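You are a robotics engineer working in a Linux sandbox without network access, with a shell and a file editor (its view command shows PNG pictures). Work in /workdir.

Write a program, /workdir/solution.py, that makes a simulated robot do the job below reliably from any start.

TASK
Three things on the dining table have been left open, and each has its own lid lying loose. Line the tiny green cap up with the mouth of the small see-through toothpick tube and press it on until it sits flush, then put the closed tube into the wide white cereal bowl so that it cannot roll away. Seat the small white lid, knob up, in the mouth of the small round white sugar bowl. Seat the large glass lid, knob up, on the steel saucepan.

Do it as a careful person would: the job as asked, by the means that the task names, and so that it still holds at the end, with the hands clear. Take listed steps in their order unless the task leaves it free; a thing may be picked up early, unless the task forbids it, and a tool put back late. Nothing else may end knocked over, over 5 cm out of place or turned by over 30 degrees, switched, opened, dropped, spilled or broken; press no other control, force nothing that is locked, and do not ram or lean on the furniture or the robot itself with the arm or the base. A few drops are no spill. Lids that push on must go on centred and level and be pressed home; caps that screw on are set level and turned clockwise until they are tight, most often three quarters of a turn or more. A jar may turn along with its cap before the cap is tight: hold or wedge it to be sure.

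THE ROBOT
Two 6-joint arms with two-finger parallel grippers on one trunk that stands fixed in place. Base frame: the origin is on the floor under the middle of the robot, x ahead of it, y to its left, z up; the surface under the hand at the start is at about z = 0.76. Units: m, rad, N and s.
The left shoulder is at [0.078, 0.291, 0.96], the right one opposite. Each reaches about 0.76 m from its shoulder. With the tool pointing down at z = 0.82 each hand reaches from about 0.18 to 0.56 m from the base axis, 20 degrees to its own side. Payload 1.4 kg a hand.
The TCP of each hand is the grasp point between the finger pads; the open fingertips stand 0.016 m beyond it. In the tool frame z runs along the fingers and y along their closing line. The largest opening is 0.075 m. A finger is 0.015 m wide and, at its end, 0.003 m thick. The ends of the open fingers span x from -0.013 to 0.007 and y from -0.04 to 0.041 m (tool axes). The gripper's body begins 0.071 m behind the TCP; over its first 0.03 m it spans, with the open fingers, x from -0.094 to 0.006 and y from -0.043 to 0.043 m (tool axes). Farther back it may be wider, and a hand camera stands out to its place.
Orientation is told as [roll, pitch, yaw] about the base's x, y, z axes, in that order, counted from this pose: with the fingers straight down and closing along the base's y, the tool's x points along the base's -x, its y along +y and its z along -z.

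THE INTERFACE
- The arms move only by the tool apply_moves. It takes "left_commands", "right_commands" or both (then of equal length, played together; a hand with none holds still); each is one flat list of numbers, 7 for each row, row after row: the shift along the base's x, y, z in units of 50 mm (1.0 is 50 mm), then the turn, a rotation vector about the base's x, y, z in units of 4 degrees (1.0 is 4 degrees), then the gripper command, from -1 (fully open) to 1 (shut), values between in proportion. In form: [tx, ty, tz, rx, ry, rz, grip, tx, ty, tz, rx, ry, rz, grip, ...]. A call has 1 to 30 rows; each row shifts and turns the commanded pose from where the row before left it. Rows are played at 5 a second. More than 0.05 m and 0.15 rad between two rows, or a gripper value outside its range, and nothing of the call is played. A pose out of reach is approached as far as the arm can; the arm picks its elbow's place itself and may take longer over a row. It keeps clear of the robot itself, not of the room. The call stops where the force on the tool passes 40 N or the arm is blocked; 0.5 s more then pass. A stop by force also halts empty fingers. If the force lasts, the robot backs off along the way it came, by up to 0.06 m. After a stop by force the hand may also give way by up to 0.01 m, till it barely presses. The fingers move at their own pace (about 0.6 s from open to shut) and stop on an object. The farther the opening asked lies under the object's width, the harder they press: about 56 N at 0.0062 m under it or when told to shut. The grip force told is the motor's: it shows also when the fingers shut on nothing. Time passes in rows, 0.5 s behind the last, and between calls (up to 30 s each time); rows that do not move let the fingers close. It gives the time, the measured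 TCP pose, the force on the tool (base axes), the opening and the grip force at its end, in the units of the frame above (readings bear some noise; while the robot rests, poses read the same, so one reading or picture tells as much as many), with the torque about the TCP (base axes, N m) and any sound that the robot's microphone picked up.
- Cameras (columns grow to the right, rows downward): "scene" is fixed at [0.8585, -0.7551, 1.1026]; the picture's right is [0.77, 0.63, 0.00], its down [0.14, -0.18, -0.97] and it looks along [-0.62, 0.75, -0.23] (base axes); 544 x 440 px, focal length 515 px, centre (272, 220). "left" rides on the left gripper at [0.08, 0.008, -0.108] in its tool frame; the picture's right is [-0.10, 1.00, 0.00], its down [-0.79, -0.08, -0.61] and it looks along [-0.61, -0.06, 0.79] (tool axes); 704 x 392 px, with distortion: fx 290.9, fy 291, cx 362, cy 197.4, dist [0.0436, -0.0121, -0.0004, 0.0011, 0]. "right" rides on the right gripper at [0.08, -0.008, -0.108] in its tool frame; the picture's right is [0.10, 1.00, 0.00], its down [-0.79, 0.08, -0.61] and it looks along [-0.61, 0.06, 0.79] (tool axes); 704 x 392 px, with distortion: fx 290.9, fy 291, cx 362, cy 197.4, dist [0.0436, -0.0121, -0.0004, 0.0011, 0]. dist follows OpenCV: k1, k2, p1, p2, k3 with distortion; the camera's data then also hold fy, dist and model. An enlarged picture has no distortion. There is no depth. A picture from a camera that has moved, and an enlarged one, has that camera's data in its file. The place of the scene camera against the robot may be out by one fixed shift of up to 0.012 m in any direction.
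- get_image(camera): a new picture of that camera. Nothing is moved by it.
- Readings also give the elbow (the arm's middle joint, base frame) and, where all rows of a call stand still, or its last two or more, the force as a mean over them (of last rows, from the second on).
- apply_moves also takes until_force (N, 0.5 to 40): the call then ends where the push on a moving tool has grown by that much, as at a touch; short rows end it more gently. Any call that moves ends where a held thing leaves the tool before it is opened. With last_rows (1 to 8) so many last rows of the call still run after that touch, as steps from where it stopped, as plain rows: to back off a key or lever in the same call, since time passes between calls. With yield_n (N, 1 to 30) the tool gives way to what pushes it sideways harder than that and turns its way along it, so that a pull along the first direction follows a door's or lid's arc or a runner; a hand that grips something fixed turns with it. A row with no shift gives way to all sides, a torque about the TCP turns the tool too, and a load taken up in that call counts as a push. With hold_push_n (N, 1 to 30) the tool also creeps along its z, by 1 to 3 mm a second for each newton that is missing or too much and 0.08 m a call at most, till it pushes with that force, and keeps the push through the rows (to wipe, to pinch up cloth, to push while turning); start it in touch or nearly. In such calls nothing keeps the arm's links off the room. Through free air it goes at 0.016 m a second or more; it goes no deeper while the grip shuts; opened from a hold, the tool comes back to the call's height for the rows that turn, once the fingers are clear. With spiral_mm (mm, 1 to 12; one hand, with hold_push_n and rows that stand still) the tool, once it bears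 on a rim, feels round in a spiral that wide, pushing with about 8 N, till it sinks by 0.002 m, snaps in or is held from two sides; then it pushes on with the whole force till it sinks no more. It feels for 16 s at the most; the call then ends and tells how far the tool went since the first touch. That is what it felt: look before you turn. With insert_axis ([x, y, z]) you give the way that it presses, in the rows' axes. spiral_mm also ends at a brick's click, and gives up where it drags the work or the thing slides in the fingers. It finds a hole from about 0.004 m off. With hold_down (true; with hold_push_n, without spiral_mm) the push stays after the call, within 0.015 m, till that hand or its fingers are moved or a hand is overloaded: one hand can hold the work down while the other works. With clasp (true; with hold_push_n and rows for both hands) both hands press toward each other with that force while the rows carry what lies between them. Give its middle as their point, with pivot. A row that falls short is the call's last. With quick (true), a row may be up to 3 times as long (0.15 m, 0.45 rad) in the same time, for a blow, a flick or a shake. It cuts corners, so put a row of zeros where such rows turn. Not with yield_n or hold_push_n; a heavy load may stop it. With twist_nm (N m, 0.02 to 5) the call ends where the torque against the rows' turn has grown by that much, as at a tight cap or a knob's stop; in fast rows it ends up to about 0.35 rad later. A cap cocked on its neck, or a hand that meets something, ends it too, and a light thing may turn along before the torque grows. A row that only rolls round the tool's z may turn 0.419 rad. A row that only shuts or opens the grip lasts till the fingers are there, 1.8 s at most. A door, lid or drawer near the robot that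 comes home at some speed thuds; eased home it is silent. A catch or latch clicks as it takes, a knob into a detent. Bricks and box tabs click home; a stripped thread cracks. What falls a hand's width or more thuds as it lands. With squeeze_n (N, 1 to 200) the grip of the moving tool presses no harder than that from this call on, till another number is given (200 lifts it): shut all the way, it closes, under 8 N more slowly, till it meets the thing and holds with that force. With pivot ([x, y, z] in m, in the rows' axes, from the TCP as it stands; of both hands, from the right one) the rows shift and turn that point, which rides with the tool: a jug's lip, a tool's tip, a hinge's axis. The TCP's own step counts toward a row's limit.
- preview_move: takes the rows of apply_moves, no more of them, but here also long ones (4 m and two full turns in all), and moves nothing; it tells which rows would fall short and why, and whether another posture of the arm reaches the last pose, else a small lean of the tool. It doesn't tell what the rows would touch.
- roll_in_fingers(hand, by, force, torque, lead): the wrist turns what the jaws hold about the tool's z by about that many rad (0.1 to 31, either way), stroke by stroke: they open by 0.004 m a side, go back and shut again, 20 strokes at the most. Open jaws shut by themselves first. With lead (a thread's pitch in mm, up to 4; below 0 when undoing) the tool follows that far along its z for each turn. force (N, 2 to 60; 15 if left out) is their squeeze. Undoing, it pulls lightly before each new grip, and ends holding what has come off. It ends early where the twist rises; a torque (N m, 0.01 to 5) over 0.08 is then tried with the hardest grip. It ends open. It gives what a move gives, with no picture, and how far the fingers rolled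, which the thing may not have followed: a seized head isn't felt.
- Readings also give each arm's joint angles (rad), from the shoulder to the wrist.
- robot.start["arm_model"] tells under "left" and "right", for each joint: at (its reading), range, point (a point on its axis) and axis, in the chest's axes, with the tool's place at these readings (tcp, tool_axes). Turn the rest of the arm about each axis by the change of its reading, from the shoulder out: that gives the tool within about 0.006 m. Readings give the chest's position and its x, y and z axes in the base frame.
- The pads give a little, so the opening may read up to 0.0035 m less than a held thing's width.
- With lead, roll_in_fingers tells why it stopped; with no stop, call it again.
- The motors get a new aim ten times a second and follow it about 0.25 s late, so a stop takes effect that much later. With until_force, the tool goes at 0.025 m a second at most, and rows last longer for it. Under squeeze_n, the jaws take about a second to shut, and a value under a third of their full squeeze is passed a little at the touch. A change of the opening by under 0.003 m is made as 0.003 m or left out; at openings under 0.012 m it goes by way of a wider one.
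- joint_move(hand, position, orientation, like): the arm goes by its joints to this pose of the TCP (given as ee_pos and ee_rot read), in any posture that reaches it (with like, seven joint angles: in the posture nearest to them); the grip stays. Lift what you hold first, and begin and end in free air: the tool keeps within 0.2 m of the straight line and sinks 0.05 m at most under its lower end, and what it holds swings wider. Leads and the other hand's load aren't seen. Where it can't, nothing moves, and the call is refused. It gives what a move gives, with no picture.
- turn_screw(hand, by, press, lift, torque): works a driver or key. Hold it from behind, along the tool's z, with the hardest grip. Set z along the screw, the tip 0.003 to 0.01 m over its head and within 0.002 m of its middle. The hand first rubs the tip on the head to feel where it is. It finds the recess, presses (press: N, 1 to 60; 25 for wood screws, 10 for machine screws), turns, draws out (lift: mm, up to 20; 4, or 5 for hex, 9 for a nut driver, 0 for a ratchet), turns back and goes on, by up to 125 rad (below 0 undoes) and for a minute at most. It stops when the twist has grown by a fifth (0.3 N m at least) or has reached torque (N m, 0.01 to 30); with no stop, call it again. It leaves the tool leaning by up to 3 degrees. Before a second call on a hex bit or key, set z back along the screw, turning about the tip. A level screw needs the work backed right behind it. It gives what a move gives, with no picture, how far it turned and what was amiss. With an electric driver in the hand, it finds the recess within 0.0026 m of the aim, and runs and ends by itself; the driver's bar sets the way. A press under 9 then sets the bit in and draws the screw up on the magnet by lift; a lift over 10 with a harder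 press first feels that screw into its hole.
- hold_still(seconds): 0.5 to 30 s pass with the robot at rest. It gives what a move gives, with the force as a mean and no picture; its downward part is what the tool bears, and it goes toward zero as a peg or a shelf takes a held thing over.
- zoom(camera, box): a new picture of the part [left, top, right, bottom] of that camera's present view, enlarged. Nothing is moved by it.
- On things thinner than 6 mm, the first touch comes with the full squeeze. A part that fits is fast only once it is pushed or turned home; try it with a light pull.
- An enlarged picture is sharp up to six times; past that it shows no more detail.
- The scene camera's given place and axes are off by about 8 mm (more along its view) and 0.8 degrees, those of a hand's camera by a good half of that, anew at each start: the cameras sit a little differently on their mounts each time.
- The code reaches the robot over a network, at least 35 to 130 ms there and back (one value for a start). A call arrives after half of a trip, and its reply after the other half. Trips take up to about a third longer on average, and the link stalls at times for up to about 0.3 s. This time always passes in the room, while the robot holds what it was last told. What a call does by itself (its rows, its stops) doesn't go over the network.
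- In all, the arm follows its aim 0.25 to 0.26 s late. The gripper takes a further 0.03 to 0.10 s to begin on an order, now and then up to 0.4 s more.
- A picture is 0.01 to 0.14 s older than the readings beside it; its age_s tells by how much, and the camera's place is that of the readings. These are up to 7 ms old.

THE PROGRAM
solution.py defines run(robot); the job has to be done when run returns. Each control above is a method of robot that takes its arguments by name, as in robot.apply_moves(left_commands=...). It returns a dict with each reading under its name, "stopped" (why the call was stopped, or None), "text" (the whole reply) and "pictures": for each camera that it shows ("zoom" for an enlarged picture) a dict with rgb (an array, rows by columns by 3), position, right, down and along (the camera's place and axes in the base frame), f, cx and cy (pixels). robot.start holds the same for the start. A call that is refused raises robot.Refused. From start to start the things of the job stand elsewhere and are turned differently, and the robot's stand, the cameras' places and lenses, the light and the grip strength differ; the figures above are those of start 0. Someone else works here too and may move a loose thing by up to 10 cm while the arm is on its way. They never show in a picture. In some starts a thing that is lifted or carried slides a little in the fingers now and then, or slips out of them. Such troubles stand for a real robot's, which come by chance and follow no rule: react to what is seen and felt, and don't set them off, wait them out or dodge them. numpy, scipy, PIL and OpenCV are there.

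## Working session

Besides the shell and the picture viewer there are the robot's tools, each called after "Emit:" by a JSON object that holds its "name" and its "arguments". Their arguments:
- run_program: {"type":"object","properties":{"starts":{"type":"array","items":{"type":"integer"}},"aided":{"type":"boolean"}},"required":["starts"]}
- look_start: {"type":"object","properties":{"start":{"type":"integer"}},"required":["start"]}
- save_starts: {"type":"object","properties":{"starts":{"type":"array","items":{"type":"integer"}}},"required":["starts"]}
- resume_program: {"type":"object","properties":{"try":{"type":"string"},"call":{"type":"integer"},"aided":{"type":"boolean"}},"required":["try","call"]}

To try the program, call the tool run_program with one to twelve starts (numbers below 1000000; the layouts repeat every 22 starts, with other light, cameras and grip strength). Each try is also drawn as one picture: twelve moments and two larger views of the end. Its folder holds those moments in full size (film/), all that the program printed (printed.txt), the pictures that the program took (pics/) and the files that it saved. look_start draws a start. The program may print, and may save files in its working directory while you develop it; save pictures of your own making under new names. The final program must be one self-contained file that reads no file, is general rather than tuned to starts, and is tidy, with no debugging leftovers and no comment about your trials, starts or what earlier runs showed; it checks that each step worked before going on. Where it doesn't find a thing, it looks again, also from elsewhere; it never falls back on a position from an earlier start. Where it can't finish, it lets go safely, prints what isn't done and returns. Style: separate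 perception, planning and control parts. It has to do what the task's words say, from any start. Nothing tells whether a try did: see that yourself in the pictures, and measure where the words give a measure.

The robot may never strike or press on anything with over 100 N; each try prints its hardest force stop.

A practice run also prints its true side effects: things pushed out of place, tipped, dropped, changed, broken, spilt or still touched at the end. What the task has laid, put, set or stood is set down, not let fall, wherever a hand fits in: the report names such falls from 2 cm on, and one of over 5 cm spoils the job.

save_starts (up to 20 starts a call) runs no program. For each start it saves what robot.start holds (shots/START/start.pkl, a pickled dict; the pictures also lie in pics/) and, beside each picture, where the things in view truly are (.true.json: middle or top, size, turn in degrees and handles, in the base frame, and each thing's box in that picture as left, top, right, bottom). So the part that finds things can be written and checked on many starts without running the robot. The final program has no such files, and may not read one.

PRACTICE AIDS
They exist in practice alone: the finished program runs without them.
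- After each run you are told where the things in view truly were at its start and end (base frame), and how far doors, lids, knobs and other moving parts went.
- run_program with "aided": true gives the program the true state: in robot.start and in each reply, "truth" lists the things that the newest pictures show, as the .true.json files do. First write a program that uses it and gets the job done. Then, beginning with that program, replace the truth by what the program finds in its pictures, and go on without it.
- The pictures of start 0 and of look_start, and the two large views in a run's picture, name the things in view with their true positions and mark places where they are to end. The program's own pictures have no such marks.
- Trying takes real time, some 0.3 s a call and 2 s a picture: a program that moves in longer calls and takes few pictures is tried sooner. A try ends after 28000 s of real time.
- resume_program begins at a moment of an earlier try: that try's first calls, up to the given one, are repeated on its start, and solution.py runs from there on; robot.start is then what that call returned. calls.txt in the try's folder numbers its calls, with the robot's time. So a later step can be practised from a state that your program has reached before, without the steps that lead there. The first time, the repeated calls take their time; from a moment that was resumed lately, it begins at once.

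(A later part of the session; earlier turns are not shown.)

```bash
cd /workdir; cat src/a_geo.py src/b_models.py
```

```text
"""Cap the toothpick tube and lay it in the cereal bowl, then lid the sugar bowl and the saucepan.

Parts: geometry, models, perception, planning, control, and the job itself.
"""
import functools
import itertools
from collections import namedtuple

import cv2
import numpy as np
from scipy.spatial import ConvexHull
from scipy.spatial.transform import Rotation

# ---------------------------------------------------------------------------------------------------------------------
# Geometry
# ---------------------------------------------------------------------------------------------------------------------

MM = 0.001
DEG = np.pi / 180
UP = np.array([0.0, 0.0, 1.0])
TOOL_DOWN = np.diag([-1.0, 1.0, -1.0])


def unit(v):
    v = np.asarray(v, float)
    return v / np.maximum(np.linalg.norm(v, axis=-1, keepdims=True), 1e-12)


def angle_between(a, b):
    return np.arccos(np.clip(unit(a) @ unit(b), -1, 1))


def heading_of(v):
    return np.arctan2(v[1], v[0])


def level_direction(heading):
    return np.array([np.cos(heading), np.sin(heading), 0.0])


def rotation(vector):
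    return cv2.Rodrigues(np.array(vector, float))[0]


def rotvec(matrix):
    return Rotation.from_matrix(matrix).as_rotvec()


def turn_onto(a, b):
    """The shortest rotation that takes direction a to direction b."""
    return rotation(unit(np.cross(a, b)) * angle_between(a, b))


def pose(R, p):
    T = np.eye(4)
    T[:3, :3], T[:3, 3] = R, p
    return T


def inverse(T):
    return pose(T[:3, :3].T, -T[:3, :3].T @ T[:3, 3])


def apply(T, points):
    return np.asarray(points, float) @ T[:3, :3].T + T[:3, 3]


def shifted(T, shift):
    return pose(T[:3, :3], T[:3, 3] + shift)


def turned(T, R, about):
    return pose(R, about - R @ about) @ T


def twist_pose(twist):
    return pose(rotation(twist[3:]), twist[:3])


def pose_twist(T):
    return np.r_[T[:3, 3], rotvec(T[:3, :3])]


def difference(goal, T):
    """Shift and rotation vector, in base axes, that lead from T to goal."""
    return np.r_[goal[:3, 3] - T[:3, 3], rotvec(goal[:3, :3] @ T[:3, :3].T)]


def advanced(T, step):
    return pose(rotation(step[3:]) @ T[:3, :3], T[:3, 3] + step[:3])


def adjoint(T):
    """Maps a twist in the frame T to the same twist in the outer frame."""
    A = np.zeros((6, 6))
    A[:3, :3] = A[3:, 3:] = T[:3, :3]
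    A[:3, 3:] = np.cross(T[:3, 3], T[:3, :3].T).T
    return A


def along_axis(position, axis=UP):
    """A pose at `position` whose z runs along `axis`."""
    z = unit(axis)
    x = unit(np.cross([0, 1, 0] if abs(z[1]) < 0.9 else [1, 0, 0], z))
    return pose(np.column_stack([x, np.cross(z, x), z]), position)


def tool_axes(heading, tilt, spin=0.0):
    """A tool that leans by `tilt` from straight down toward `heading`, turned by `spin` about its fingers."""
    return rotation([0, 0, heading]) @ rotation([0, -tilt, 0]) @ rotation([0, 0, spin]) @ TOOL_DOWN


# ---------------------------------------------------------------------------------------------------------------------
# Models of the things and of the robot
# ---------------------------------------------------------------------------------------------------------------------

TABLE = 0.76
LINE = "line"


class Shape:
    """A solid of revolution about z, from its half section (r, z in mm, counter-clockwise from the foot's middle).
    Corners marked LINE show from every side; the others show only in the outline."""

    GRID = 0.5 * MM

    def __init__(self, section):
        self.rz = np.array([corner[:2] for corner in section], float) * MM
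        self.lines = np.array([len(corner) > 2 for corner in section])
        self.radius, self.height = self.rz.max(axis=0)
        self.size = np.hypot(self.radius, self.height / 2)
        self.middle = np.array([0, 0, self.height / 2])
        self.step = np.diff(self.rz, axis=0)
        self.normal = unit(self.step[:, ::-1] * [1, -1])
        self.border = 0.04
        cells = np.ceil(np.array([self.height + 2 * self.border, self.radius + self.border]) / self.GRID).astype(int)
        free = np.ones(cells, np.uint8)
        cv2.fillPoly(free, [np.round((self.rz + [0, self.border]) / self.GRID * 16).astype(np.int32)], 0, shift=4)
        self.gaps = cv2.distanceTransform(free, cv2.DIST_L2, 5) * self.GRID

    def gap(self, points):
        """Distance of points (in the shape's frame) from the solid: 0 inside, and at most about `border`."""
        column = np.hypot(points[..., 0], points[..., 1]) / self.GRID + 0.5
        row = (points[..., 2] + self.border) / self.GRID + 0.5
        rows, columns = self.gaps.shape
        return self.gaps[np.clip(row, 0, rows - 1).astype(int), np.minimum(column, columns - 1).astype(int)]

    def hides(self, points, eye, margin=0.0):
        """Which points have the solid between them and the eye (all in the shape's frame)."""
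        rays = unit(eye - points)
        nearest = ((self.middle - points) * rays).sum(1)
        reach = np.clip(nearest[:, None] + np.linspace(-self.size, self.size, 90), MM, None)
        return (self.gap(points[:, None] + reach[..., None] * rays[:, None]) <= margin).any(axis=1)

    def resting_height(self, R):
        """How high the middle is when the shape lies on a flat top, turned by R."""
        return np.max(self.rz[:, 0] * np.hypot(R[0, 2], R[1, 2]) + (self.middle[2] - self.rz[:, 1]) * R[2, 2])

    def surface(self, spacing=0.012):
        """Points spread over the solid's corners."""
        rings = [(r, z, np.linspace(0, 2 * np.pi, int(2 * np.pi * r / spacing) + 1, endpoint=False)) for r, z in self.rz]
        return np.vstack([np.column_stack([r * np.cos(a), r * np.sin(a), np.full(len(a), z)]) for r, z, a in rings])

    def contour(self, eye, count):
        """Points and tangents of the lines seen from `eye`, about `count` to the widest ring (in the shape's frame)."""
        spacing = 2 * np.pi * self.radius / count
        level = ((self.normal * self.rz[:-1]).sum(1) - self.normal[:, 1] * eye[2]) / (np.hypot(eye[0], eye[1]) + 1e-9)
        parts = []
        for i in range(1, len(self.rz) - 1):
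            n = max(8, int(2 * np.pi * self.rz[i, 0] / spacing))
            theta = (np.arange(n) + 0.5) * 2 * np.pi / n
            before, after = (self.normal[k, 0] * np.cos(theta) > level[k] for k in (i - 1, i))
            convex = self.step[i - 1, 0] * self.step[i, 1] > self.step[i - 1, 1] * self.step[i, 0]
            theta = theta[before | after if self.lines[i] else (before != after) & convex]
            parts.append(np.column_stack([np.full(len(theta), i), theta, np.zeros(len(theta))]))
        for i in np.nonzero(np.abs(level) < np.abs(self.normal[:, 0]))[0]:
            n = int(round(np.linalg.norm(self.step[i]) / spacing))
            for theta in np.arccos(level[i] / self.normal[i, 0]) * np.array([1, -1]):
                parts.append(np.column_stack([i + (np.arange(n) + 0.5) / max(n, 1), np.full(n, theta), np.ones(n)]))
        place, theta, flank = np.vstack(parts).T
        i, flank, theta = place.astype(int), flank[:, None] > 0, theta + heading_of(eye)
        out = np.column_stack([np.cos(theta), np.sin(theta), np.zeros(len(theta))])

        def spatial(rz):
            return rz[:, :1] * out + rz[:, 1:] * UP

        points = spatial(self.rz[i] + (place - i)[:, None] * self.step[i])
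        tangents = np.where(flank, unit(spatial(self.step[i])), np.cross(UP, out))
        outward = spatial(np.where(flank, self.normal[i], unit(self.normal[i] + self.normal[i - 1])))
        seen = ~self.hides(points + 3 * self.GRID * outward, eye)
        return points[seen], tangents[seen]


# What is known of a kind of thing beforehand: its shape; the ways it can rest on the table; a ring on it (r, z in mm)
# with the range of its lightness against the table's; for small things, the Lab colour by which they stand out; and
# its weight (N).
Kind = namedtuple("Kind", "shape rests tone colour weight", defaults=(None, None, 0.0))

UPRIGHT = [np.eye(3)]
LYING = [along_axis(np.zeros(3), level_direction(heading * DEG))[:3, :3] for heading in range(0, 360, 15)]
GREEN, BEIGE = np.array([0, -0.2, 0]), np.array([0, 0, 0.4])
TUBE_BODY = [(0, 0), (10.55, 0, LINE), (10.55, 15.1), (10.9, 15.15, LINE), (10.9, 34.35, LINE), (10.55, 34.4),
             (10.55, 35.4)]
CAP_HOME = 35.6 * MM

KINDS = {
    "cereal bowl": Kind(Shape([
        (0, 0), (33.5, 0), (33.8, 6.2), (45.2, 13.5), (57.5, 25), (67.5, 40.8), (73, 56.8), (74.4, 66.2), (73.7, 68.1),
        (72.6, 68.2), (71.5, 67), (69.6, 57), (63.7, 42), (53.7, 27.2), (41.8, 16.2), (25, 8), (0, 7.3)]),
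        UPRIGHT, (62, 42, 0.55, 9)),
    "saucepan": Kind(Shape([
        (0, 0), (79, 0), (84.2, 3.7), (84.6, 12.4), (84.4, 84.3), (88.8, 88.1), (89, 89.5), (88.7, 90.2, LINE),
        (83.4, 85.3, LINE), (82.5, 8.2), (76, 4), (0, 4)]),
        UPRIGHT, (81, 60, 0, 0.9)),
    "glass lid": Kind(Shape([
        (0, 0), (79.3, 0), (79.5, 8.7), (89.7, 8.7), (90, 10.3), (89.5, 12, LINE), (81.8, 14.7, LINE), (61, 23.1),
        (35.4, 30), (11.9, 32.8, LINE), (9.3, 43.5), (16.7, 45.4), (20, 49.4), (20.5, 53.4), (18.6, 57.3), (10, 58.1),
        (0, 58)]),
        UPRIGHT, (15, 59, 0, 0.55), weight=3.0),
    "sugar bowl": Kind(Shape([
        (0, 0), (28.7, 0), (29.9, 2.9), (31, 6.5), (37.8, 15), (43, 24.8), (44.5, 33.6), (42.4, 44.3), (38.1, 56.5),
        (37.7, 59), (39, 61.5), (38.6, 63.8), (37.1, 65), (35.5, 64.6), (34.5, 62.4), (34.8, 57.2), (40.9, 34.2),
        (27.9, 10.1), (0, 8.1)]),
        UPRIGHT, (43, 47, 0.55, 9)),
    "sugar lid": Kind(Shape([
        (0, 0), (33, 0), (33.2, 7.1), (38.6, 7.1), (39, 8.7), (38.1, 10.1), (29.9, 14.1), (19.9, 17.9), (7.9, 20.6),
        (5.2, 23.3), (5.3, 26.1), (8.9, 27.8), (9.8, 30.9), (8.6, 34.2), (5.4, 35.9), (0, 36.1)]),
        UPRIGHT, (25, 17.5, 0.65, 9), weight=0.7),
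    "cap": Kind(Shape([(0, 16), (9.1, 16), (9.1, 0, LINE), (11.2, 0, LINE), (11.2, 17.05), (10.65, 17.75, LINE), (0, 17.75)]),
                UPRIGHT + [TOOL_DOWN] + LYING, colour=GREEN),
    "tube": Kind(Shape(TUBE_BODY + [(9.05, 35.4, LINE), (9.05, 49.5, LINE), (7.75, 49.5, LINE), (7.75, 36), (0, 36)]),
                 LYING + UPRIGHT + [TOOL_DOWN], colour=BEIGE),
    "closed tube": Kind(Shape(TUBE_BODY + [(11.2, 35.6, LINE), (11.2, 52.65), (10.65, 53.35, LINE), (0, 53.35)]),
                        LYING + UPRIGHT + [TOOL_DOWN], colour=GREEN),
}


class Gripper:
    """The hand's parts as convex hulls in the tool frame."""

    # Levels of a finger: z, its near and far edge in x, and its thickness (mm).
    FINGER = [(16, 5.5, -2, 3), (0, 6, -11, 5), (-20, 6, -23, 11), (-38, 6, -39, 19), (-54, 6, -64, 24),
              (-71, 6, -94, 24)]
    BLOCKS = [((-94, 6), (-45, 45), (-101, -71)), ((-8, 6), (-38, 38), (-71, -62)), ((-78, -10), (-36, 36), (-205, -101)),
              ((-10, 98), (-24, 24), (-126, -94))]
    WIDEST = 0.075

    @staticmethod
    def tips(opening):
        """The fingers' ends as the hand's own camera sees them."""
        return np.array([[5.4 * MM, side * (opening / 2 + 1.8 * MM), 16 * MM] for side in (-1, 1)])

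    @classmethod
    def fingers(cls, opening):
        return [np.array([[x * MM, side * (opening / 2 + y * MM), z * MM]
                          for z, near, far, thickness in levels for x in (near, far) for y in (0, thickness)])
                for side in (1, -1) for levels in zip(cls.FINGER, cls.FINGER[1:])]

    @classmethod
    def hulls(cls, opening):
        return cls.fingers(opening) + [np.array(list(itertools.product(*block))) * MM for block in cls.BLOCKS]

    @classmethod
    def surface(cls, opening):
        """Points along the edges of all parts."""
        return cls._surface(round(opening, 3))

    @classmethod
    @functools.lru_cache
    def _surface(cls, opening):
        points = np.vstack([a + np.linspace(0, 1, 5)[:, None] * (b - a)
                            for hull in cls.hulls(opening) for a, b in itertools.combinations(hull, 2)])
        return points[np.unique(np.round(points / 0.005), axis=0, return_index=True)[1]]

    @classmethod
    def gap(cls, points, opening):
        """About how far points in the tool frame lie off the hand; negative inside it."""
        planes = [ConvexHull(hull).equations for hull in cls.hulls(opening)]
        return np.min([(points @ hull[:, :3].T + hull[:, 3]).max(axis=-1) for hull in planes], axis=0)


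class Kinematics:
    """One arm's joints, with the link sizes read from the robot's own arm model."""

    MOVING = [0, 1, 3, 4, 5, 6]

    def __init__(self, model, chest):
        self.points = np.array(model["point"])[self.MOVING] + chest
        self.axes = unit(np.array(model["axis"])[self.MOVING])
        self.home = np.array(model["at"])[self.MOVING]
        self.limits = np.array(model["range"])[self.MOVING]
        base, shoulder, elbow, pitch, swing, _ = self.points
        self.base, self.height = base[:2], shoulder[2]
        self.offset = np.linalg.norm(shoulder[:2] - self.base)
        self.signs = np.sign(self.axes[[0, 5], 2] * [1, -np.array(model["tool_axes"])[2, 2]])
        self.upper, self.fore = np.linalg.norm(elbow - shoulder), np.linalg.norm(pitch - elbow)
        self.crank = self.home[2] - angle_between(elbow - shoulder, pitch - elbow)
        wrist = swing + self.axes[4] * ((pitch - swing) @ self.axes[4])
        self.link = np.linalg.norm(wrist - pitch)
        self.home_tool = pose(np.array(model["tool_axes"]).T, model["tcp"] + chest)
        self.wrist = apply(inverse(self.home_tool), wrist)

    def chain(self, q):
        """The hand's motion from the model's posture to the joint angles q, and each joint's twist there."""
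        motion, twists = np.eye(4), []
        for point, axis, angle in zip(self.points, self.axes, q - self.home):
            point, axis = apply(motion, point), motion[:3, :3] @ axis
            twists.append(np.r_[np.cross(point, axis), axis])
            motion = turned(motion, rotation(axis * angle), point)
        return motion, np.array(twists).T

    def sweep(self, start, goal, count=12):
        """Tool poses from `start` to `goal` as the joints turn evenly."""
        first, last = (np.clip(self.joints(T)[0], *self.limits.T) for T in (start, goal))
        return [self.chain(q)[0] @ self.home_tool for q in np.linspace(first, last, count + 1)[1:-1]] + [goal]

    def joints(self, T):
        """Joint angles for tool poses (one or a stack), and how much farther the arm could stretch (m)."""
        x, y, z, position = (T[..., :3, k] for k in range(4))
        wrist = position + T[..., :3, :3] @ self.wrist
        radial = wrist[..., :2] - self.base
        out = unit(radial)
        pitch = np.arctan2((z[..., :2] * out).sum(-1), z[..., 2]) % (2 * np.pi)
        swing = np.arcsin(np.clip(z[..., 1] * out[..., 0] - z[..., 0] * out[..., 1], -1, 1))
        normal = np.concatenate([-np.cos(pitch)[..., None] * out, np.sin(pitch)[..., None]], axis=-1)
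        roll = np.arctan2((y * normal).sum(-1), -(x * normal).sum(-1))
        r = np.linalg.norm(radial, axis=-1) - self.offset - self.link * np.sin(pitch)
        h = wrist[..., 2] - self.height - self.link * np.cos(pitch)
        span = np.hypot(r, h)
        bend = np.arccos(np.clip((span ** 2 - self.upper ** 2 - self.fore ** 2) / (2 * self.upper * self.fore), -1, 1))
        shoulder = np.arctan2(r, h) - np.arctan2(self.fore * np.sin(bend), self.upper + self.fore * np.cos(bend))
        elbow = bend + self.crank
        q = [np.arctan2(out[..., 1], out[..., 0]) * self.signs[0], shoulder, elbow, pitch - shoulder - elbow,
             np.pi / 2 - swing * self.signs[0], -roll * self.signs[1]]
        return np.stack(q, axis=-1), self.upper + self.fore - span

    def margin(self, T, offsets):
        """How far (rad) the nearest joint is from its stop or the elbow from full stretch; negative out of reach."""
        q, spare = self.joints(T)
        q = q - offsets
        room = np.minimum(q - self.limits[:, 0], self.limits[:, 1] - q).min(axis=-1) - 0.08
        return np.minimum(room, q[..., 2] - self.crank - 0.2) + 10 * np.minimum(spare, 0)
```

```bash
cd /workdir; cat src/c_vision.py
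```

```text
# ---------------------------------------------------------------------------------------------------------------------
# Perception: pictures and contour fits
# ---------------------------------------------------------------------------------------------------------------------

Fit = namedtuple("Fit", "pose information pull quality coverage")


def camera_pose(picture):
    u, _, vt = np.linalg.svd(np.column_stack([picture["right"], picture["down"], picture["along"]]))
    return pose(u @ vt, picture["position"])


def convex_hides(hull, points, eye, margin):
    """Which points have the convex hull, grown by `margin`, between them and the eye."""
    planes = ConvexHull(hull).equations
    start = points @ planes[:, :3].T + planes[:, 3] - margin
    rate = (eye - points) @ planes[:, :3].T
    crossing = -start / np.where(np.abs(rate) < 1e-12, 1e-12, rate)
    enters = np.where(rate < 0, crossing, 0).max(axis=1)
    leaves = np.where(rate >= 0, crossing, 1).min(axis=1)
    return np.maximum(enters, 0) < np.minimum(leaves, 1)


class View:
    """One picture, freed of distortion, with its camera's pose and whatever may stand in the way."""

    def __init__(self, picture):
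        rgb = np.ascontiguousarray(picture["rgb"], np.uint8)
        self.f = np.array([picture["f"], picture.get("fy", picture["f"])], float)
        self.centre = np.array([picture["cx"], picture["cy"]], float) - 0.5
        self.valid = np.ones(rgb.shape[:2], np.uint8)
        if picture.get("dist") is not None:
            K = np.array([[self.f[0], 0, self.centre[0]], [0, self.f[1], self.centre[1]], [0, 0, 1]])
            maps = cv2.initUndistortRectifyMap(K, np.array(picture["dist"], float), None, K, rgb.shape[1::-1], cv2.CV_32FC1)
            rgb = cv2.remap(rgb, *maps, cv2.INTER_CUBIC, borderMode=cv2.BORDER_REPLICATE)
            self.valid = cv2.remap(self.valid, *maps, cv2.INTER_NEAREST)
        self.valid = cv2.erode(self.valid, np.ones((5, 5)), borderValue=0)
        self.free = self.valid.copy()
        self.pose = camera_pose(picture)
        self.lab = cv2.GaussianBlur(cv2.cvtColor(rgb.astype(np.float32) / 255, cv2.COLOR_RGB2Lab), (0, 0), 0.7)
        self.gx, self.gy = (cv2.Sobel(self.lab, -1, *order, scale=0.25) for order in ((1, 0), (0, 1)))
        self.faint = np.clip(1.5 * np.median(np.linalg.norm(self.gx, axis=2)), 0.5, 4.0)
        self.hulls, self.solids, self.fields = [], [], {}

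    @property
    def eye(self):
        return self.pose[:3, 3]

    def depth(self, points):
        return (np.asarray(points) - self.eye) @ self.pose[:3, 2]

    def project(self, points):
        local = (np.asarray(points, float) - self.eye) @ self.pose[:3, :3]
        return np.clip(local[..., :2] / np.maximum(local[..., 2:], 1e-4) * self.f + self.centre, -9000, 9000)

    def rays(self, pixels):
        xy = (np.asarray(pixels, float) - self.centre) / self.f
        return unit(np.concatenate([xy, np.ones_like(xy[..., :1])], axis=-1) @ self.pose[:3, :3].T)

    def on_level(self, pixels, z):
        rays = self.rays(pixels)
        return self.eye + rays * (z - self.eye[2]) / np.minimum(rays[..., 2:], -1e-3)

    def sample(self, image, pixels, method=cv2.INTER_LINEAR):
        flat = pixels.astype(np.float32).reshape(len(pixels), -1, 2)
        return cv2.remap(image, flat, None, method).reshape(pixels.shape[:-1] + image.shape[2:])

    def shows(self, pixels):
        """Which pixels lie in the picture and off the camera's own hand."""
        return self.sample(self.free, pixels, cv2.INTER_NEAREST) > 0

    def mask(self, hulls, grow):
        """Leaves out the pixels that show these hulls."""
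        covered = np.zeros_like(self.valid)
        for hull in hulls:
            cv2.fillConvexPoly(covered, cv2.convexHull(np.round(self.project(hull)).astype(np.int32)), 1)
        self.free = self.valid & (cv2.distanceTransform(1 - covered, cv2.DIST_L2, 3) > grow)

    def hidden(self, points):
        hidden = ~self.shows(self.project(points))
        for hull in self.hulls:
            hidden |= convex_hides(hull, points, self.eye, 1.5 * MM)
        for shape, T in self.solids:
            hidden |= shape.hides(apply(inverse(T), points), apply(inverse(T), self.eye))
        return hidden

    def contour(self, shape, T, count=None):
        across = shape.radius * self.f[0] / max(self.depth(apply(T, shape.middle)), 0.03)
        points, tangents = shape.contour(apply(inverse(T), self.eye), count or int(np.clip(1.5 * across, 20, 140)))
        return apply(T, points), tangents @ T[:3, :3].T

    def normals(self, points, tangents):
        return unit(self.project(points + 1e-4 * tangents) - self.project(points))[:, ::-1] * [1, -1]

    def edge_field(self, blur):
        """Edge directions as doubled-angle vectors, blurred: lines add up and texture cancels."""
        if blur not in self.fields:
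            xx, yy, xy = ((a * b).sum(2) for a, b in ((self.gx, self.gx), (self.gy, self.gy), (self.gx, self.gy)))
            weight = self.free / (xx + yy + (2 * self.faint) ** 2)
            field = np.dstack([(xx - yy) * weight, 2 * xy * weight]).astype(np.float32)
            field -= cv2.GaussianBlur(field, (0, 0), 4 * blur) * 0.5
            self.fields[blur] = cv2.GaussianBlur(field, (0, 0), blur)
        return self.fields[blur]

    def edge_offsets(self, pixels, normals, spread):
        """How far (px) along each normal the best edge lies, and how clear it is (0 to 1)."""
        steps = np.arange(-int(2.5 * spread) - 2, int(2.5 * spread) + 3)
        line = pixels[:, None] + steps[None, :, None] * normals[:, None]
        tangents = normals[:, ::-1] * [1, -1]
        gx, gy = (sum(self.sample(g, line + side * tangents[:, None]) for side in (-1.5, 0, 1.5)) / 3
                  for g in (self.gx, self.gy))
        slope = np.linalg.norm(gx * normals[:, None, :1] + gy * normals[:, None, 1:], axis=2)
        aligned = slope ** 2 / ((gx ** 2 + gy ** 2).sum(2) + 1e-6) * self.shows(line)
        before, peak, after = slope[:, :-2], slope[:, 1:-1], slope[:, 2:]
        offset = steps[1:-1] + np.clip(0.5 * (after - before) / np.maximum(2 * peak - before - after, 1e-6), -0.5, 0.5)
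        clear = ((peak > before) & (peak >= after)) * aligned[:, 1:-1] ** 3 * peak ** 2 / (peak ** 2 + self.faint ** 2)
        best = np.argmax(clear * (peak + 1) ** 0.2 * np.exp(-0.5 * (offset / spread) ** 2), axis=1)
        rows = np.arange(len(pixels))
        return offset[rows, best], clear[rows, best]


def fit_contour(view, shape, start, prior, covariance, spread):
    """Draws the shape's contour from `start` onto the picture's edges, held by the prior pose and its covariance."""
    T, stiffness = start, np.linalg.inv(covariance)
    finest = np.clip(view.f[0] / 900, 1.0, 1.6)
    for spread in list(np.geomspace(max(spread, 2 * finest), 1.3 * finest, 6)) + [1.3 * finest]:
        points, tangents = view.contour(shape, T)
        seen = ~view.hidden(points) if len(points) else np.zeros(0, bool)
        if seen.sum() < 12:
            return None
        points, normals = points[seen], view.normals(points[seen], tangents[seen])
        pixels = view.project(points)
        offset, clear = view.edge_offsets(pixels, normals, spread)
        gain = np.stack([((view.project(points + 1e-5 * e) - pixels) * normals).sum(1) for e in T[:3, :3].T], 1) / 1e-5
        J = np.hstack([gain, np.cross(apply(inverse(T), points), gain)])
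        home, step = pose_twist(inverse(T) @ prior), np.zeros(6)
        for _ in range(3):
            weight = clear / (1 + ((offset - J @ step) / (0.6 * spread)) ** 2) ** 2
            weight *= min(1.0, 40 / len(points)) / (0.5 * spread) ** 2
            information = (J.T * weight) @ J
            step = np.linalg.solve(information + stiffness, (J.T * weight) @ offset + stiffness @ home)
        T = T @ twist_pose(step)
    residual = offset - J @ step
    quality = np.mean(clear * np.exp(-0.5 * (residual / (1.2 * finest)) ** 2))
    return Fit(T, information, (J.T * weight) @ residual, quality, seen.mean())


def search_contour(view, shape, orientations, region, place, scales, keep):
    """The likeliest poses of the shape with its middle in the pixel region (left, top, right, bottom), each with the
    precision it was sought to. `place` turns pixels into the points where the middle would be."""
    tile, found = 48 * max(1.0, view.f[0] / 400), []
    columns, rows = (np.linspace(a, b, int((b - a) / tile) + 2) for a, b in (region[::2], region[1::2]))
    for (left, right), (top, bottom) in itertools.product(zip(columns, columns[1:]), zip(rows, rows[1:])):
        centre = place(np.array([left + right, top + bottom]) / 2)
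        if not 0.05 < view.depth(centre) < 1.0:
            continue
        across = shape.size * view.f[0] / view.depth(centre)
        blur = min((1.5, 2.5, 4.0, 6.0), key=lambda b: abs(b - 0.04 * across))
        grid = np.stack(np.meshgrid(np.arange(left, right, 1.3 * blur), np.arange(top, bottom, 1.3 * blur)), -1).reshape(-1, 2)
        middles = view.eye + np.vstack([(place(grid) - view.eye) * scale for scale in scales])
        for R in orientations:
            points, tangents = view.contour(shape, pose(R, centre - R @ shape.middle), 36)
            if not len(points):
                continue
            x, y = view.normals(points, tangents).T
            pixels = view.project(points - centre + middles[:, None])
            field = view.sample(view.edge_field(blur), pixels)
            seen = np.maximum(view.shows(pixels).sum(1), 0.6 * len(points))
            score = (field[..., 0] * (x * x - y * y) + field[..., 1] * 2 * x * y).sum(1) / seen * blur ** 0.7
            best = score.argmax()
            found.append((score[best], pose(R, middles[best] - R @ shape.middle), blur))
    chosen = []
    for _, T, blur in sorted(found, key=lambda entry: -entry[0]):
        if len(chosen) < keep and all(np.linalg.norm(apply(T, shape.middle) - apply(other, shape.middle)) > 0.3 * shape.size
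                                      or angle_between(T[:3, 2], other[:3, 2]) > 12 * DEG for other, _ in chosen):
            chosen.append((T, blur))
    return chosen


def colour_spots(view, colour, area=4e-4):
    """Table points of the blobs, strongest first, that stand out from their surroundings by a colour (its product with
    their Lab values is greater by 1 or more) and cover about `area` square metres."""
    contrast = (view.lab @ colour).astype(np.float32)
    background = (cv2.medianBlur(np.clip(contrast * 6 + 128, 0, 255).astype(np.uint8), 61) - 128.0) / 6
    excess = cv2.GaussianBlur(contrast - background, (0, 0), 1.2) * view.free
    spots = []
    for level in (1.0, 1.5, 2.2):
        count, labels, stats, centroids = cv2.connectedComponentsWithStats((excess > level).astype(np.uint8))
        for k in range(1, count):
            point = view.on_level(centroids[k], TABLE + 0.011)
            covered = stats[k, cv2.CC_STAT_AREA] * view.depth(point) ** 3 / np.linalg.norm(point - view.eye) / view.f[0] ** 2
            if 0.2 * area < covered < 3.5 * area and all(np.linalg.norm(point - p) > 0.025 for _, p in spots):
                spots.append((excess[labels == k].mean() * min(1.0, covered / area) ** 0.5, point))
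    return [point for _, point in sorted(spots, key=lambda spot: -spot[0])]


def finger_tip(lightness, guess):
    """The pixel of the dark finger's end near `guess`, or None where the background is too dark to tell."""
    left, top = np.round(guess - [34, 36]).astype(int)
    patch = cv2.resize(lightness[top:top + 80, left:left + 68], None, fx=4, fy=4, interpolation=cv2.INTER_CUBIC)
    finger = np.percentile(patch[-40:], 15)
    level = (np.median(patch[:100]) + finger) / 2
    for _ in range(2):
        labels = cv2.connectedComponents((patch < level).astype(np.uint8))[1]
        foot = labels[-1][labels[-1] > 0]
        if not len(foot):
            return None
        rows, columns = np.nonzero(labels == np.bincount(foot).argmax())
        end, across = rows.min(), columns[rows < rows.min() + 8]
        if end < 20 or np.ptp(across) > 32:
            return None
        behind = np.median(patch[end - 18:end - 8, across.min():across.max() + 1])
        if behind < finger + 15:
            return None
        level = (behind + finger) / 2
    return np.array([left + (across.mean() + 0.5) / 4 - 0.5, top + end / 4 - 0.5])
```

```bash
cd /workdir; cat src/d_world.py src/e_eyes.py
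```

```text
# ---------------------------------------------------------------------------------------------------------------------
# Perception: one Kalman filter for where the hands, their cameras and the things truly are
# ---------------------------------------------------------------------------------------------------------------------

def variances(shift, turn):
    return np.diag(np.r_[np.broadcast_to(shift, 3), np.broadcast_to(turn, 3)] ** 2)


def surprise(expected, found, covariance):
    """By how many standard errors a found pose lies off the expected one; a turn about the own axis doesn't count."""
    error = pose_twist(inverse(expected) @ found)[:5]
    return np.sqrt(error @ np.linalg.solve(covariance[:5, :5], error))


class Hand:
    """A hand's readings and what is known of their errors: joint offsets, passing play, and the camera's mount."""

    def __init__(self, side, start, index):
        self.side, self.sign = side, 1 if side == "left" else -1
        self.kinematics = Kinematics(start["arm_model"][side], np.array(start["chest position"]))
        self.offsets, self.play = np.zeros(6), np.zeros(6)
        self.offset_index, self.play_index, self.mount_index = (slice(index + k, index + k + 6) for k in (0, 6, 12))
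        self.read(start)
        self.given_mount = inverse(self.reading) @ camera_pose(start["pictures"][side])
        self.mount = self.given_mount.copy()

    def read(self, reply):
        turn = Rotation.from_euler("xyz", reply[self.side + "_ee_rot"]).as_matrix()
        self.reading = pose(turn @ TOOL_DOWN, reply[self.side + "_ee_pos"])
        self.opening = reply[self.side + "_opening"]

    def true_pose(self, reading):
        q = self.kinematics.joints(reading)[0]
        return advanced(self.kinematics.chain(q + self.offsets)[0] @ inverse(self.kinematics.chain(q)[0]) @ reading, self.play)

    def reading_for(self, goal):
        reading = goal
        for _ in range(3):
            reading = advanced(reading, difference(goal, self.true_pose(reading)))
        return reading

    @property
    def pose(self):
        return self.true_pose(self.reading)

    @property
    def camera(self):
        return self.pose @ self.mount

    def margin(self, poses):
        """Joint margins (rad) at true tool poses, one or a stack, with the offsets allowed for."""
        return self.kinematics.margin(poses, self.offsets)


class Thing:
    """A thing of the job. Its pose is kept in the base frame, or in the tool frame while a hand holds it. A thing that
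    is no longer `sure` keeps its last pose, as an obstacle, until it is found again."""

    def __init__(self, name, index):
        self.name, self.kind, self.index = name, KINDS[name], slice(index, index + 6)
        self.shape, self.small = self.kind.shape, self.kind.colour is not None
        self.holder, self.local, self.sure, self.last_seen = None, None, False, None

    @property
    def known(self):
        return self.local is not None

    @property
    def pose(self):
        return self.holder.pose @ self.local if self.holder else self.local

    @property
    def middle(self):
        return apply(self.pose, self.shape.middle)

    @property
    def axis(self):
        return self.pose[:3, 2]


class World:
    PLAY = variances(1.5 * MM, 0.25 * DEG)

    def __init__(self, start):
        self.hands = {side: Hand(side, start, 18 * k) for k, side in enumerate(("left", "right"))}
        self.things = {name: Thing(name, 36 + 6 * k) for k, name in enumerate(KINDS)}
        self.P = np.eye(36 + 6 * len(self.things))
        for hand in self.hands.values():
            self._reset(hand.offset_index, np.diag(np.array([0.7, 1.4, 1.4, 2.8, 0.9, 2.2]) * DEG) ** 2)
            self._reset(hand.play_index, self.PLAY)
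            self._reset(hand.mount_index, variances(3.5 * MM, 0.4 * DEG))

    def other(self, hand):
        return next(other for other in self.hands.values() if other is not hand)

    def held_by(self, hand):
        return [thing for thing in self.things.values() if thing.holder is hand]

    def _reset(self, index, covariance):
        self.P[index, :] = self.P[:, index] = 0
        self.P[index, index] = covariance

    def note_readings(self, reply):
        """Takes new readings; the farther a hand has moved, the less is known of its play."""
        for hand in self.hands.values():
            before = hand.reading
            hand.read(reply)
            step = difference(hand.reading, before)
            way = np.linalg.norm(step[:3]) + 0.15 * np.linalg.norm(step[3:])
            if way > 0.6 * MM:
                kept = 0.93 * np.exp(-way / 0.15)
                hand.play *= kept
                self.P[hand.play_index, :] *= kept
                self.P[:, hand.play_index] *= kept
                self.P[hand.play_index, hand.play_index] += (1 - kept ** 2) * self.PLAY
                self.P[hand.offset_index, hand.offset_index] += np.eye(6) * (0.12 * DEG) ** 2 * way

    def spread(self, thing, T, shift, turn, axes=np.eye(3)):
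        """The covariance, in the thing's own frame, of errors about its middle that are given along `axes`."""
        A = adjoint(inverse(T) @ pose(axes, apply(T, thing.shape.middle)))
        return A @ variances(shift, turn) @ A.T

    def place(self, thing, T, shift, turn, holder=None):
        """Puts a thing at the base pose T, with these standard errors along the base's axes (the tool's, if held)."""
        thing.holder, thing.local, thing.sure = holder, inverse(holder.pose) @ T if holder else T, True
        self._reset(thing.index, self.spread(thing, T, shift, turn, holder.pose[:3, :3] if holder else np.eye(3)))

    def rest(self, thing, T, shift):
        """Puts a thing on the table, where its height and lean are known."""
        self.place(thing, T, [shift, shift, 0.4 * MM], [0.2 * DEG, 0.2 * DEG, 10 * DEG])

    def forget(self, thing):
        thing.holder, thing.local, thing.sure = None, None, False

    def lose(self, thing):
        """Forgets a thing that has fallen, but for the place on the table under it."""
        thing.last_seen = thing.middle * [1, 1, 0] + UP * (TABLE + 0.01)
        self.forget(thing)

    def loosen(self, thing, amount=1.0):
        """Allows for a slide between the fingers, or a nudge on the table."""
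        if thing.holder:
            slack = self.spread(thing, thing.pose, np.array([4, 0.2, 4]) * MM, np.array([1.5, 8, 1.5]) * DEG, thing.holder.pose[:3, :3])
        else:
            slack = self.spread(thing, thing.pose, np.array([6, 6, 0]) * MM, np.array([0, 0, 8]) * DEG)
        self.P[thing.index, thing.index] += amount ** 2 * slack

    def jolt(self, hand):
        """Allows for the arm's bending under a change of load, which its readings don't show."""
        self.P[hand.play_index, hand.play_index] += variances(2.5 * MM, 0.6 * DEG)

    def _hand_jacobian(self, hand):
        J = np.zeros((6, len(self.P)))
        J[:, hand.offset_index] = hand.kinematics.chain(hand.kinematics.joints(hand.reading)[0] + hand.offsets)[1]
        J[:, hand.play_index] = adjoint(pose(np.eye(3), hand.pose[:3, 3]))
        return J

    def tilt_error(self, hand):
        """The standard error (rad) of how the hand leans."""
        J = self._hand_jacobian(hand)[3:5]
        return np.sqrt(np.trace(J @ self.P @ J.T))

    def _jacobian(self, hand, thing):
        """How the state moves the thing, in its own frame, against the hand's camera."""
        J = -self._hand_jacobian(hand)
        J[:, hand.mount_index] = -adjoint(hand.camera)
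        if thing.holder:
            J += self._hand_jacobian(thing.holder)
        J = adjoint(inverse(thing.pose)) @ J
        J[:, thing.index] = np.eye(6)
        return J

    def uncertainty(self, hand, thing):
        """Covariance of the thing's pose as the hand's camera sees it."""
        J = self._jacobian(hand, thing)
        return J @ self.P @ J.T + variances(0.3 * MM, 0.2 * DEG)

    def _correct(self, change):
        for hand in self.hands.values():
            hand.offsets += change[hand.offset_index]
            hand.play += change[hand.play_index]
            hand.mount = hand.mount @ twist_pose(change[hand.mount_index])
        for thing in self.things.values():
            if thing.known:
                thing.local = thing.local @ twist_pose(change[thing.index])

    def observe(self, hand, thing, view, fit):
        """Takes in a contour fit, allowing for the errors of the thing's model."""
        seen = inverse(view.pose) @ fit.pose
        distance = view.depth(apply(fit.pose, thing.shape.middle))
        floor = self.spread(thing, fit.pose, [0.15 * MM, 0.15 * MM, 0.012 * distance], 0.4 * DEG, view.pose[:3, :3])
        temper = np.linalg.inv(np.eye(6) + fit.information @ floor)
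        information, pull = temper @ fit.information, temper @ fit.pull
        total = np.zeros(len(self.P))
        for _ in range(3):
            J = self._jacobian(hand, thing)
            target = inverse(thing.pose) @ hand.camera @ seen
            error = np.r_[target[:3, 3], rotvec(turn_onto(UP, target[:3, 2]))]
            gain = self.P @ J.T @ np.linalg.inv(np.eye(6) + information @ J @ self.P @ J.T)
            change = gain @ (information @ (error + J @ total) + pull) - total
            self._correct(change)
            total += change
        self.P -= gain @ information @ J @ self.P
        self.P = (self.P + self.P.T) / 2
        thing.sure, thing.last_seen = True, thing.middle

    def observe_tips(self, hand, view, pixels):
        """Takes in where the ends of the open fingers show, which ties the camera to the tool."""
        tips, pixels = Gripper.tips(hand.opening), np.ravel(pixels)

        def projected(twist):
            local = apply(inverse(hand.mount @ twist_pose(twist)), tips)
            return (local[:, :2] / local[:, 2:] * view.f + view.centre).ravel()

        total = np.zeros(len(self.P))
        for _ in range(3):
            J = np.zeros((4, len(self.P)))
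            J[:, hand.mount_index] = np.array([projected(1e-5 * e) - projected(np.zeros(6)) for e in np.eye(6)]).T / 1e-5
            weight = np.linalg.inv(J @ self.P @ J.T + 0.6 ** 2 * np.eye(4))
            error = pixels - projected(np.zeros(6)) + J @ total
            if not total.any() and error @ weight @ error > 25:
                return False
            change = self.P @ J.T @ weight @ error - total
            self._correct(change)
            total += change
        self.P -= self.P @ J.T @ weight @ J @ self.P
        return True




# ---------------------------------------------------------------------------------------------------------------------
# Perception: looking for the things and keeping track of them
# ---------------------------------------------------------------------------------------------------------------------

Proposal = namedtuple("Proposal", "thing resting fit")


def quality_of(fit):
    return fit.quality if fit else 0.0


def best_fit(fits):
    return max(fits, key=quality_of, default=None)


def in_work_area(point):
    return 0.15 < point[0] < 0.88 and abs(point[1]) < 0.62


class Eyes:
    """Takes pictures with the hands' cameras and brings the world up to date from them."""

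    FAIR, GOOD = 0.48, 0.68

    def __init__(self, robot, world):
        self.robot, self.world = robot, world
        self.wide = {hand: View(robot.start["pictures"][side]) for side, hand in world.hands.items()}
        self.tip_views = dict.fromkeys(self.wide, 0)

    def take(self, hand, points=None, border=0.0):
        """A picture from the hand's camera: whole, or enlarged so as to show `points` and a border (m) round them."""
        wide = self.wide[hand]
        wide.pose, size = hand.camera, np.array(wide.valid.shape[::-1])
        if points is not None:
            pixels, pad = wide.project(points), border * wide.f[0] / max(np.mean(wide.depth(points)), 0.05)
            low, high = np.clip([pixels.min(axis=0) - pad, pixels.max(axis=0) + pad], 0, size)
            half = size / 2 * max(np.max((high - low) / size), 1 / 6)
            if half[0] < 0.42 * size[0]:
                middle = np.clip((low + high) / 2, half, size - half)
                box = [int(value) for value in np.r_[middle - half, middle + half]]
                return self._open(hand, self.robot.zoom(camera=hand.side, box=box)["pictures"]["zoom"])
        view = self._open(hand, self.robot.get_image(camera=hand.side)["pictures"][hand.side])
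        self.calibrate(hand, view)
        return view

    def _open(self, hand, picture):
        hand.reading = camera_pose(picture) @ inverse(hand.given_mount)
        return View(picture)

    def calibrate(self, hand, view):
        """Ties the camera to the tool by the ends of the open fingers, in the first few pictures that show them."""
        if self.tip_views[hand] >= 3 or hand.opening < Gripper.WIDEST - MM:
            return
        view.pose = hand.camera
        guesses = view.project(apply(hand.pose, Gripper.tips(hand.opening)))
        found = [finger_tip(view.lab[..., 0], guess) for guess in guesses]
        if all(tip is not None for tip in found) and self.world.observe_tips(hand, view, found):
            self.tip_views[hand] += 1

    def _aim(self, hand, view, thing):
        """Gives the view its camera's best known pose, and all that may hide the thing."""
        view.pose = hand.camera
        hulls = {other: [apply(other.pose, hull) for hull in Gripper.hulls(other.opening)] for other in self.wide}
        own = hulls.pop(hand)[:-2]
        view.hulls = [hull for parts in hulls.values() for hull in parts]
        view.solids = [(other.shape, other.pose) for other in self.world.things.values() if other.sure and other is not thing]
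        if thing.holder is hand and thing.small:
            view.hulls += own
            view.mask([], 0)
        else:
            view.mask(own, view.f[0] * (0.008 if self.tip_views[hand] else 0.03))

    def _fit(self, view, thing, start, covariance, spread):
        """A convincing fit of the thing's contour that agrees with what is believed of its pose, or None."""
        fit = fit_contour(view, thing.shape, start, thing.pose, covariance, spread)
        if quality_of(fit) > self.FAIR and fit.coverage > 0.2 and surprise(thing.pose, fit.pose, covariance) < 4.5:
            return fit

    def _match(self, hand, view, thing):
        """The best fit within the present uncertainty of the thing's pose."""
        shape, R, depth = thing.shape, thing.pose[:3, :3], view.depth(thing.middle)
        covariance = self.world.uncertainty(hand, thing)
        J = (view.pose[:3, :2].T @ R) @ np.hstack([np.eye(3), np.cross(np.eye(3), shape.middle).T])
        scatter = np.sqrt(np.linalg.eigvalsh(J @ covariance @ J.T)[-1]) * view.f[0] / depth
        starts = [(thing.pose, min(scatter, 4.0))]
        if scatter > 2.5:
            centre, reach = view.project(thing.middle), 3 * scatter + 4
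            sizes, directions = np.linalg.eigh(covariance[3:5, 3:5])
            lean = np.r_[directions[:, 1] * np.sqrt(sizes[1]), 0]
            leans = (-2, -1, 0, 1, 2) if np.linalg.norm(lean) > 3 * DEG else (0,)

            def place(pixels):
                rays = view.rays(pixels)
                return view.eye + rays * depth / (rays @ view.pose[:3, 2])[..., None]

            starts += search_contour(view, shape, [R @ rotation(k * lean) for k in leans], np.r_[centre - reach, centre + reach],
                                     place, (0.95, 1, 1.05), 3)
        return best_fit([self._fit(view, thing, start, covariance, 1.5 * spread) for start, spread in starts])

    def _shown(self, view, thing):
        """The share of the thing's contour that the view should show."""
        if view.depth(thing.middle) < 0.05:
            return 0.0
        points = view.contour(thing.shape, thing.pose)[0]
        return 1 - view.hidden(points).mean() if len(points) else 0.0

    def track(self, hand, view, thing):
        """Finds the thing about where it is believed to be, if need be after allowing for a slide or a nudge.
        Returns whether it was there."""
        self._aim(hand, view, thing)
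        if self._shown(view, thing) < 0.15:
            return False
        fit = self._match(hand, view, thing)
        if quality_of(fit) < self.GOOD:
            before = self.world.P.copy()
            self.world.loosen(thing)
            self.world.jolt(hand)
            wider = self._match(hand, view, thing)
            if quality_of(wider) > max(quality_of(fit), self.FAIR) + 0.06:
                fit = wider
            else:
                self.world.P = before
        if fit:
            self.world.observe(hand, thing, view, fit)
            thing.sure = True
        return bool(fit)

    def _toned_right(self, view, thing, T):
        """Whether the thing at T would be about as light or dark against the table as its kind is."""
        def lightness(points):
            points = points[~view.hidden(points)]
            return view.sample(view.lab[..., 0], view.project(points)) if len(points) else np.zeros(0)

        r, z, low, high = thing.kind.tone
        around = np.array([level_direction(heading * DEG) for heading in range(0, 360, 10)])
        ring = around * r * MM + UP * z * MM
        own = lightness(apply(T, ring[~thing.shape.hides(ring, apply(inverse(T), view.eye))]))
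        table = lightness(apply(T, around * 1.5 * thing.shape.radius))
        return len(own) > 3 and len(table) > 3 and low <= np.percentile(own, 30) / np.median(table) <= high

    def propose(self, hand, view, thing, region=None):
        """The best match for a thing lying on the table, in the whole picture or a pixel region of it, or None."""
        shape, found = thing.shape, []
        before = thing.holder, thing.local, thing.sure, self.world.P.copy()
        self._aim(hand, view, thing)
        region = np.r_[0, 0, view.valid.shape[::-1]] if region is None else region
        scales = (0.92, 1, 1.08) if self.world.tilt_error(hand) > 1.5 * DEG else (1,)
        for height, rests in itertools.groupby(thing.kind.rests, lambda R: round(shape.resting_height(R), 4)):
            def place(pixels):
                return view.on_level(pixels, TABLE + height)

            rests = list(rests)
            for start, blur in search_contour(view, shape, rests, region, place, scales, 6 if rests[1:] else 4):
                middle = place(view.project(apply(start, shape.middle)))
                resting = pose(start[:3, :3], middle - start[:3, :3] @ shape.middle)
                self.world.rest(thing, resting, 0.03)
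                fit = self._fit(view, thing, start, self.world.uncertainty(hand, thing), 1.5 * blur)
                if fit and in_work_area(middle) and (thing.small or self._toned_right(view, thing, fit.pose)):
                    found.append(Proposal(thing, resting, fit))
        thing.holder, thing.local, thing.sure, self.world.P = before
        return max(found, key=lambda proposal: proposal.fit.quality, default=None)

    def _accept(self, hand, view, proposal):
        self.world.rest(proposal.thing, proposal.resting, 0.03)
        self.world.observe(hand, proposal.thing, view, proposal.fit)

    def _place_taken(self, proposal):
        return any(np.linalg.norm((other.middle - proposal.resting[:3, 3])[:2]) < 0.75 * (other.shape.radius + proposal.thing.shape.radius)
                   for other in self.world.things.values() if other.sure and not other.small and not other.holder)

    def review(self, hand, view):
        """Checks all the larger things that a whole picture should show, and seeks those that are missing."""
        large = [thing for thing in self.world.things.values() if not thing.small and not thing.holder]
        for thing in large:
            if thing.known and not self.track(hand, view, thing) and self._shown(view, thing) > 0.55:
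                thing.sure = False
        proposals = [self.propose(hand, view, thing) for thing in large if not thing.sure]
        for proposal in sorted(filter(None, proposals), key=lambda proposal: -proposal.fit.quality):
            if proposal.fit.quality > self.FAIR + 0.08 and not self._place_taken(proposal):
                self._accept(hand, view, proposal)

    def _region(self, view, point, reach):
        centre, reach = view.project(point), reach * view.f[0] / view.depth(point)
        return np.r_[centre - reach, centre + reach]

    def likely_spots(self, hand, view, thing):
        """Where a whole picture may show a small thing: spots of its colour, those with the best contour first."""
        self._aim(hand, view, thing)
        spots = [spot for spot in colour_spots(view, thing.kind.colour) if in_work_area(spot) and not view.hidden(spot[None])[0]][:8]
        proposals = [self.propose(hand, view, thing, self._region(view, spot, 0.4 * thing.shape.size)) for spot in spots]
        merits = [quality_of(proposal and proposal.fit) - 0.02 * rank for rank, proposal in enumerate(proposals)]
        return [spots[k] for k in np.argsort(merits)[::-1]]

    def seek(self, hand, view, thing):
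        """Seeks a small thing in enlarged pictures of the likeliest spots."""
        for spot in self.likely_spots(hand, view, thing)[:3]:
            close = self.take(hand, spot[None], 1.7 * thing.shape.size)
            close.pose = hand.camera
            proposal = self.propose(hand, close, thing, self._region(close, spot, 0.8 * thing.shape.size))
            if proposal and proposal.fit.quality > self.FAIR + 0.08:
                return self._accept(hand, close, proposal)

    def glance(self, hand, *wanted):
        """Takes a whole picture, reviews it, and seeks the wanted small things that are missing."""
        view = self.take(hand)
        self.review(hand, view)
        for thing in wanted:
            if thing.small and not thing.sure:
                self.seek(hand, view, thing)

    def inspect(self, hand, *things):
        """Takes a close picture of the things. Returns, for each, whether it was there."""
        view = self.take(hand, np.vstack([apply(thing.pose, thing.shape.surface()) for thing in things]), 0.01)
        return [self.track(hand, view, thing) for thing in things]
```

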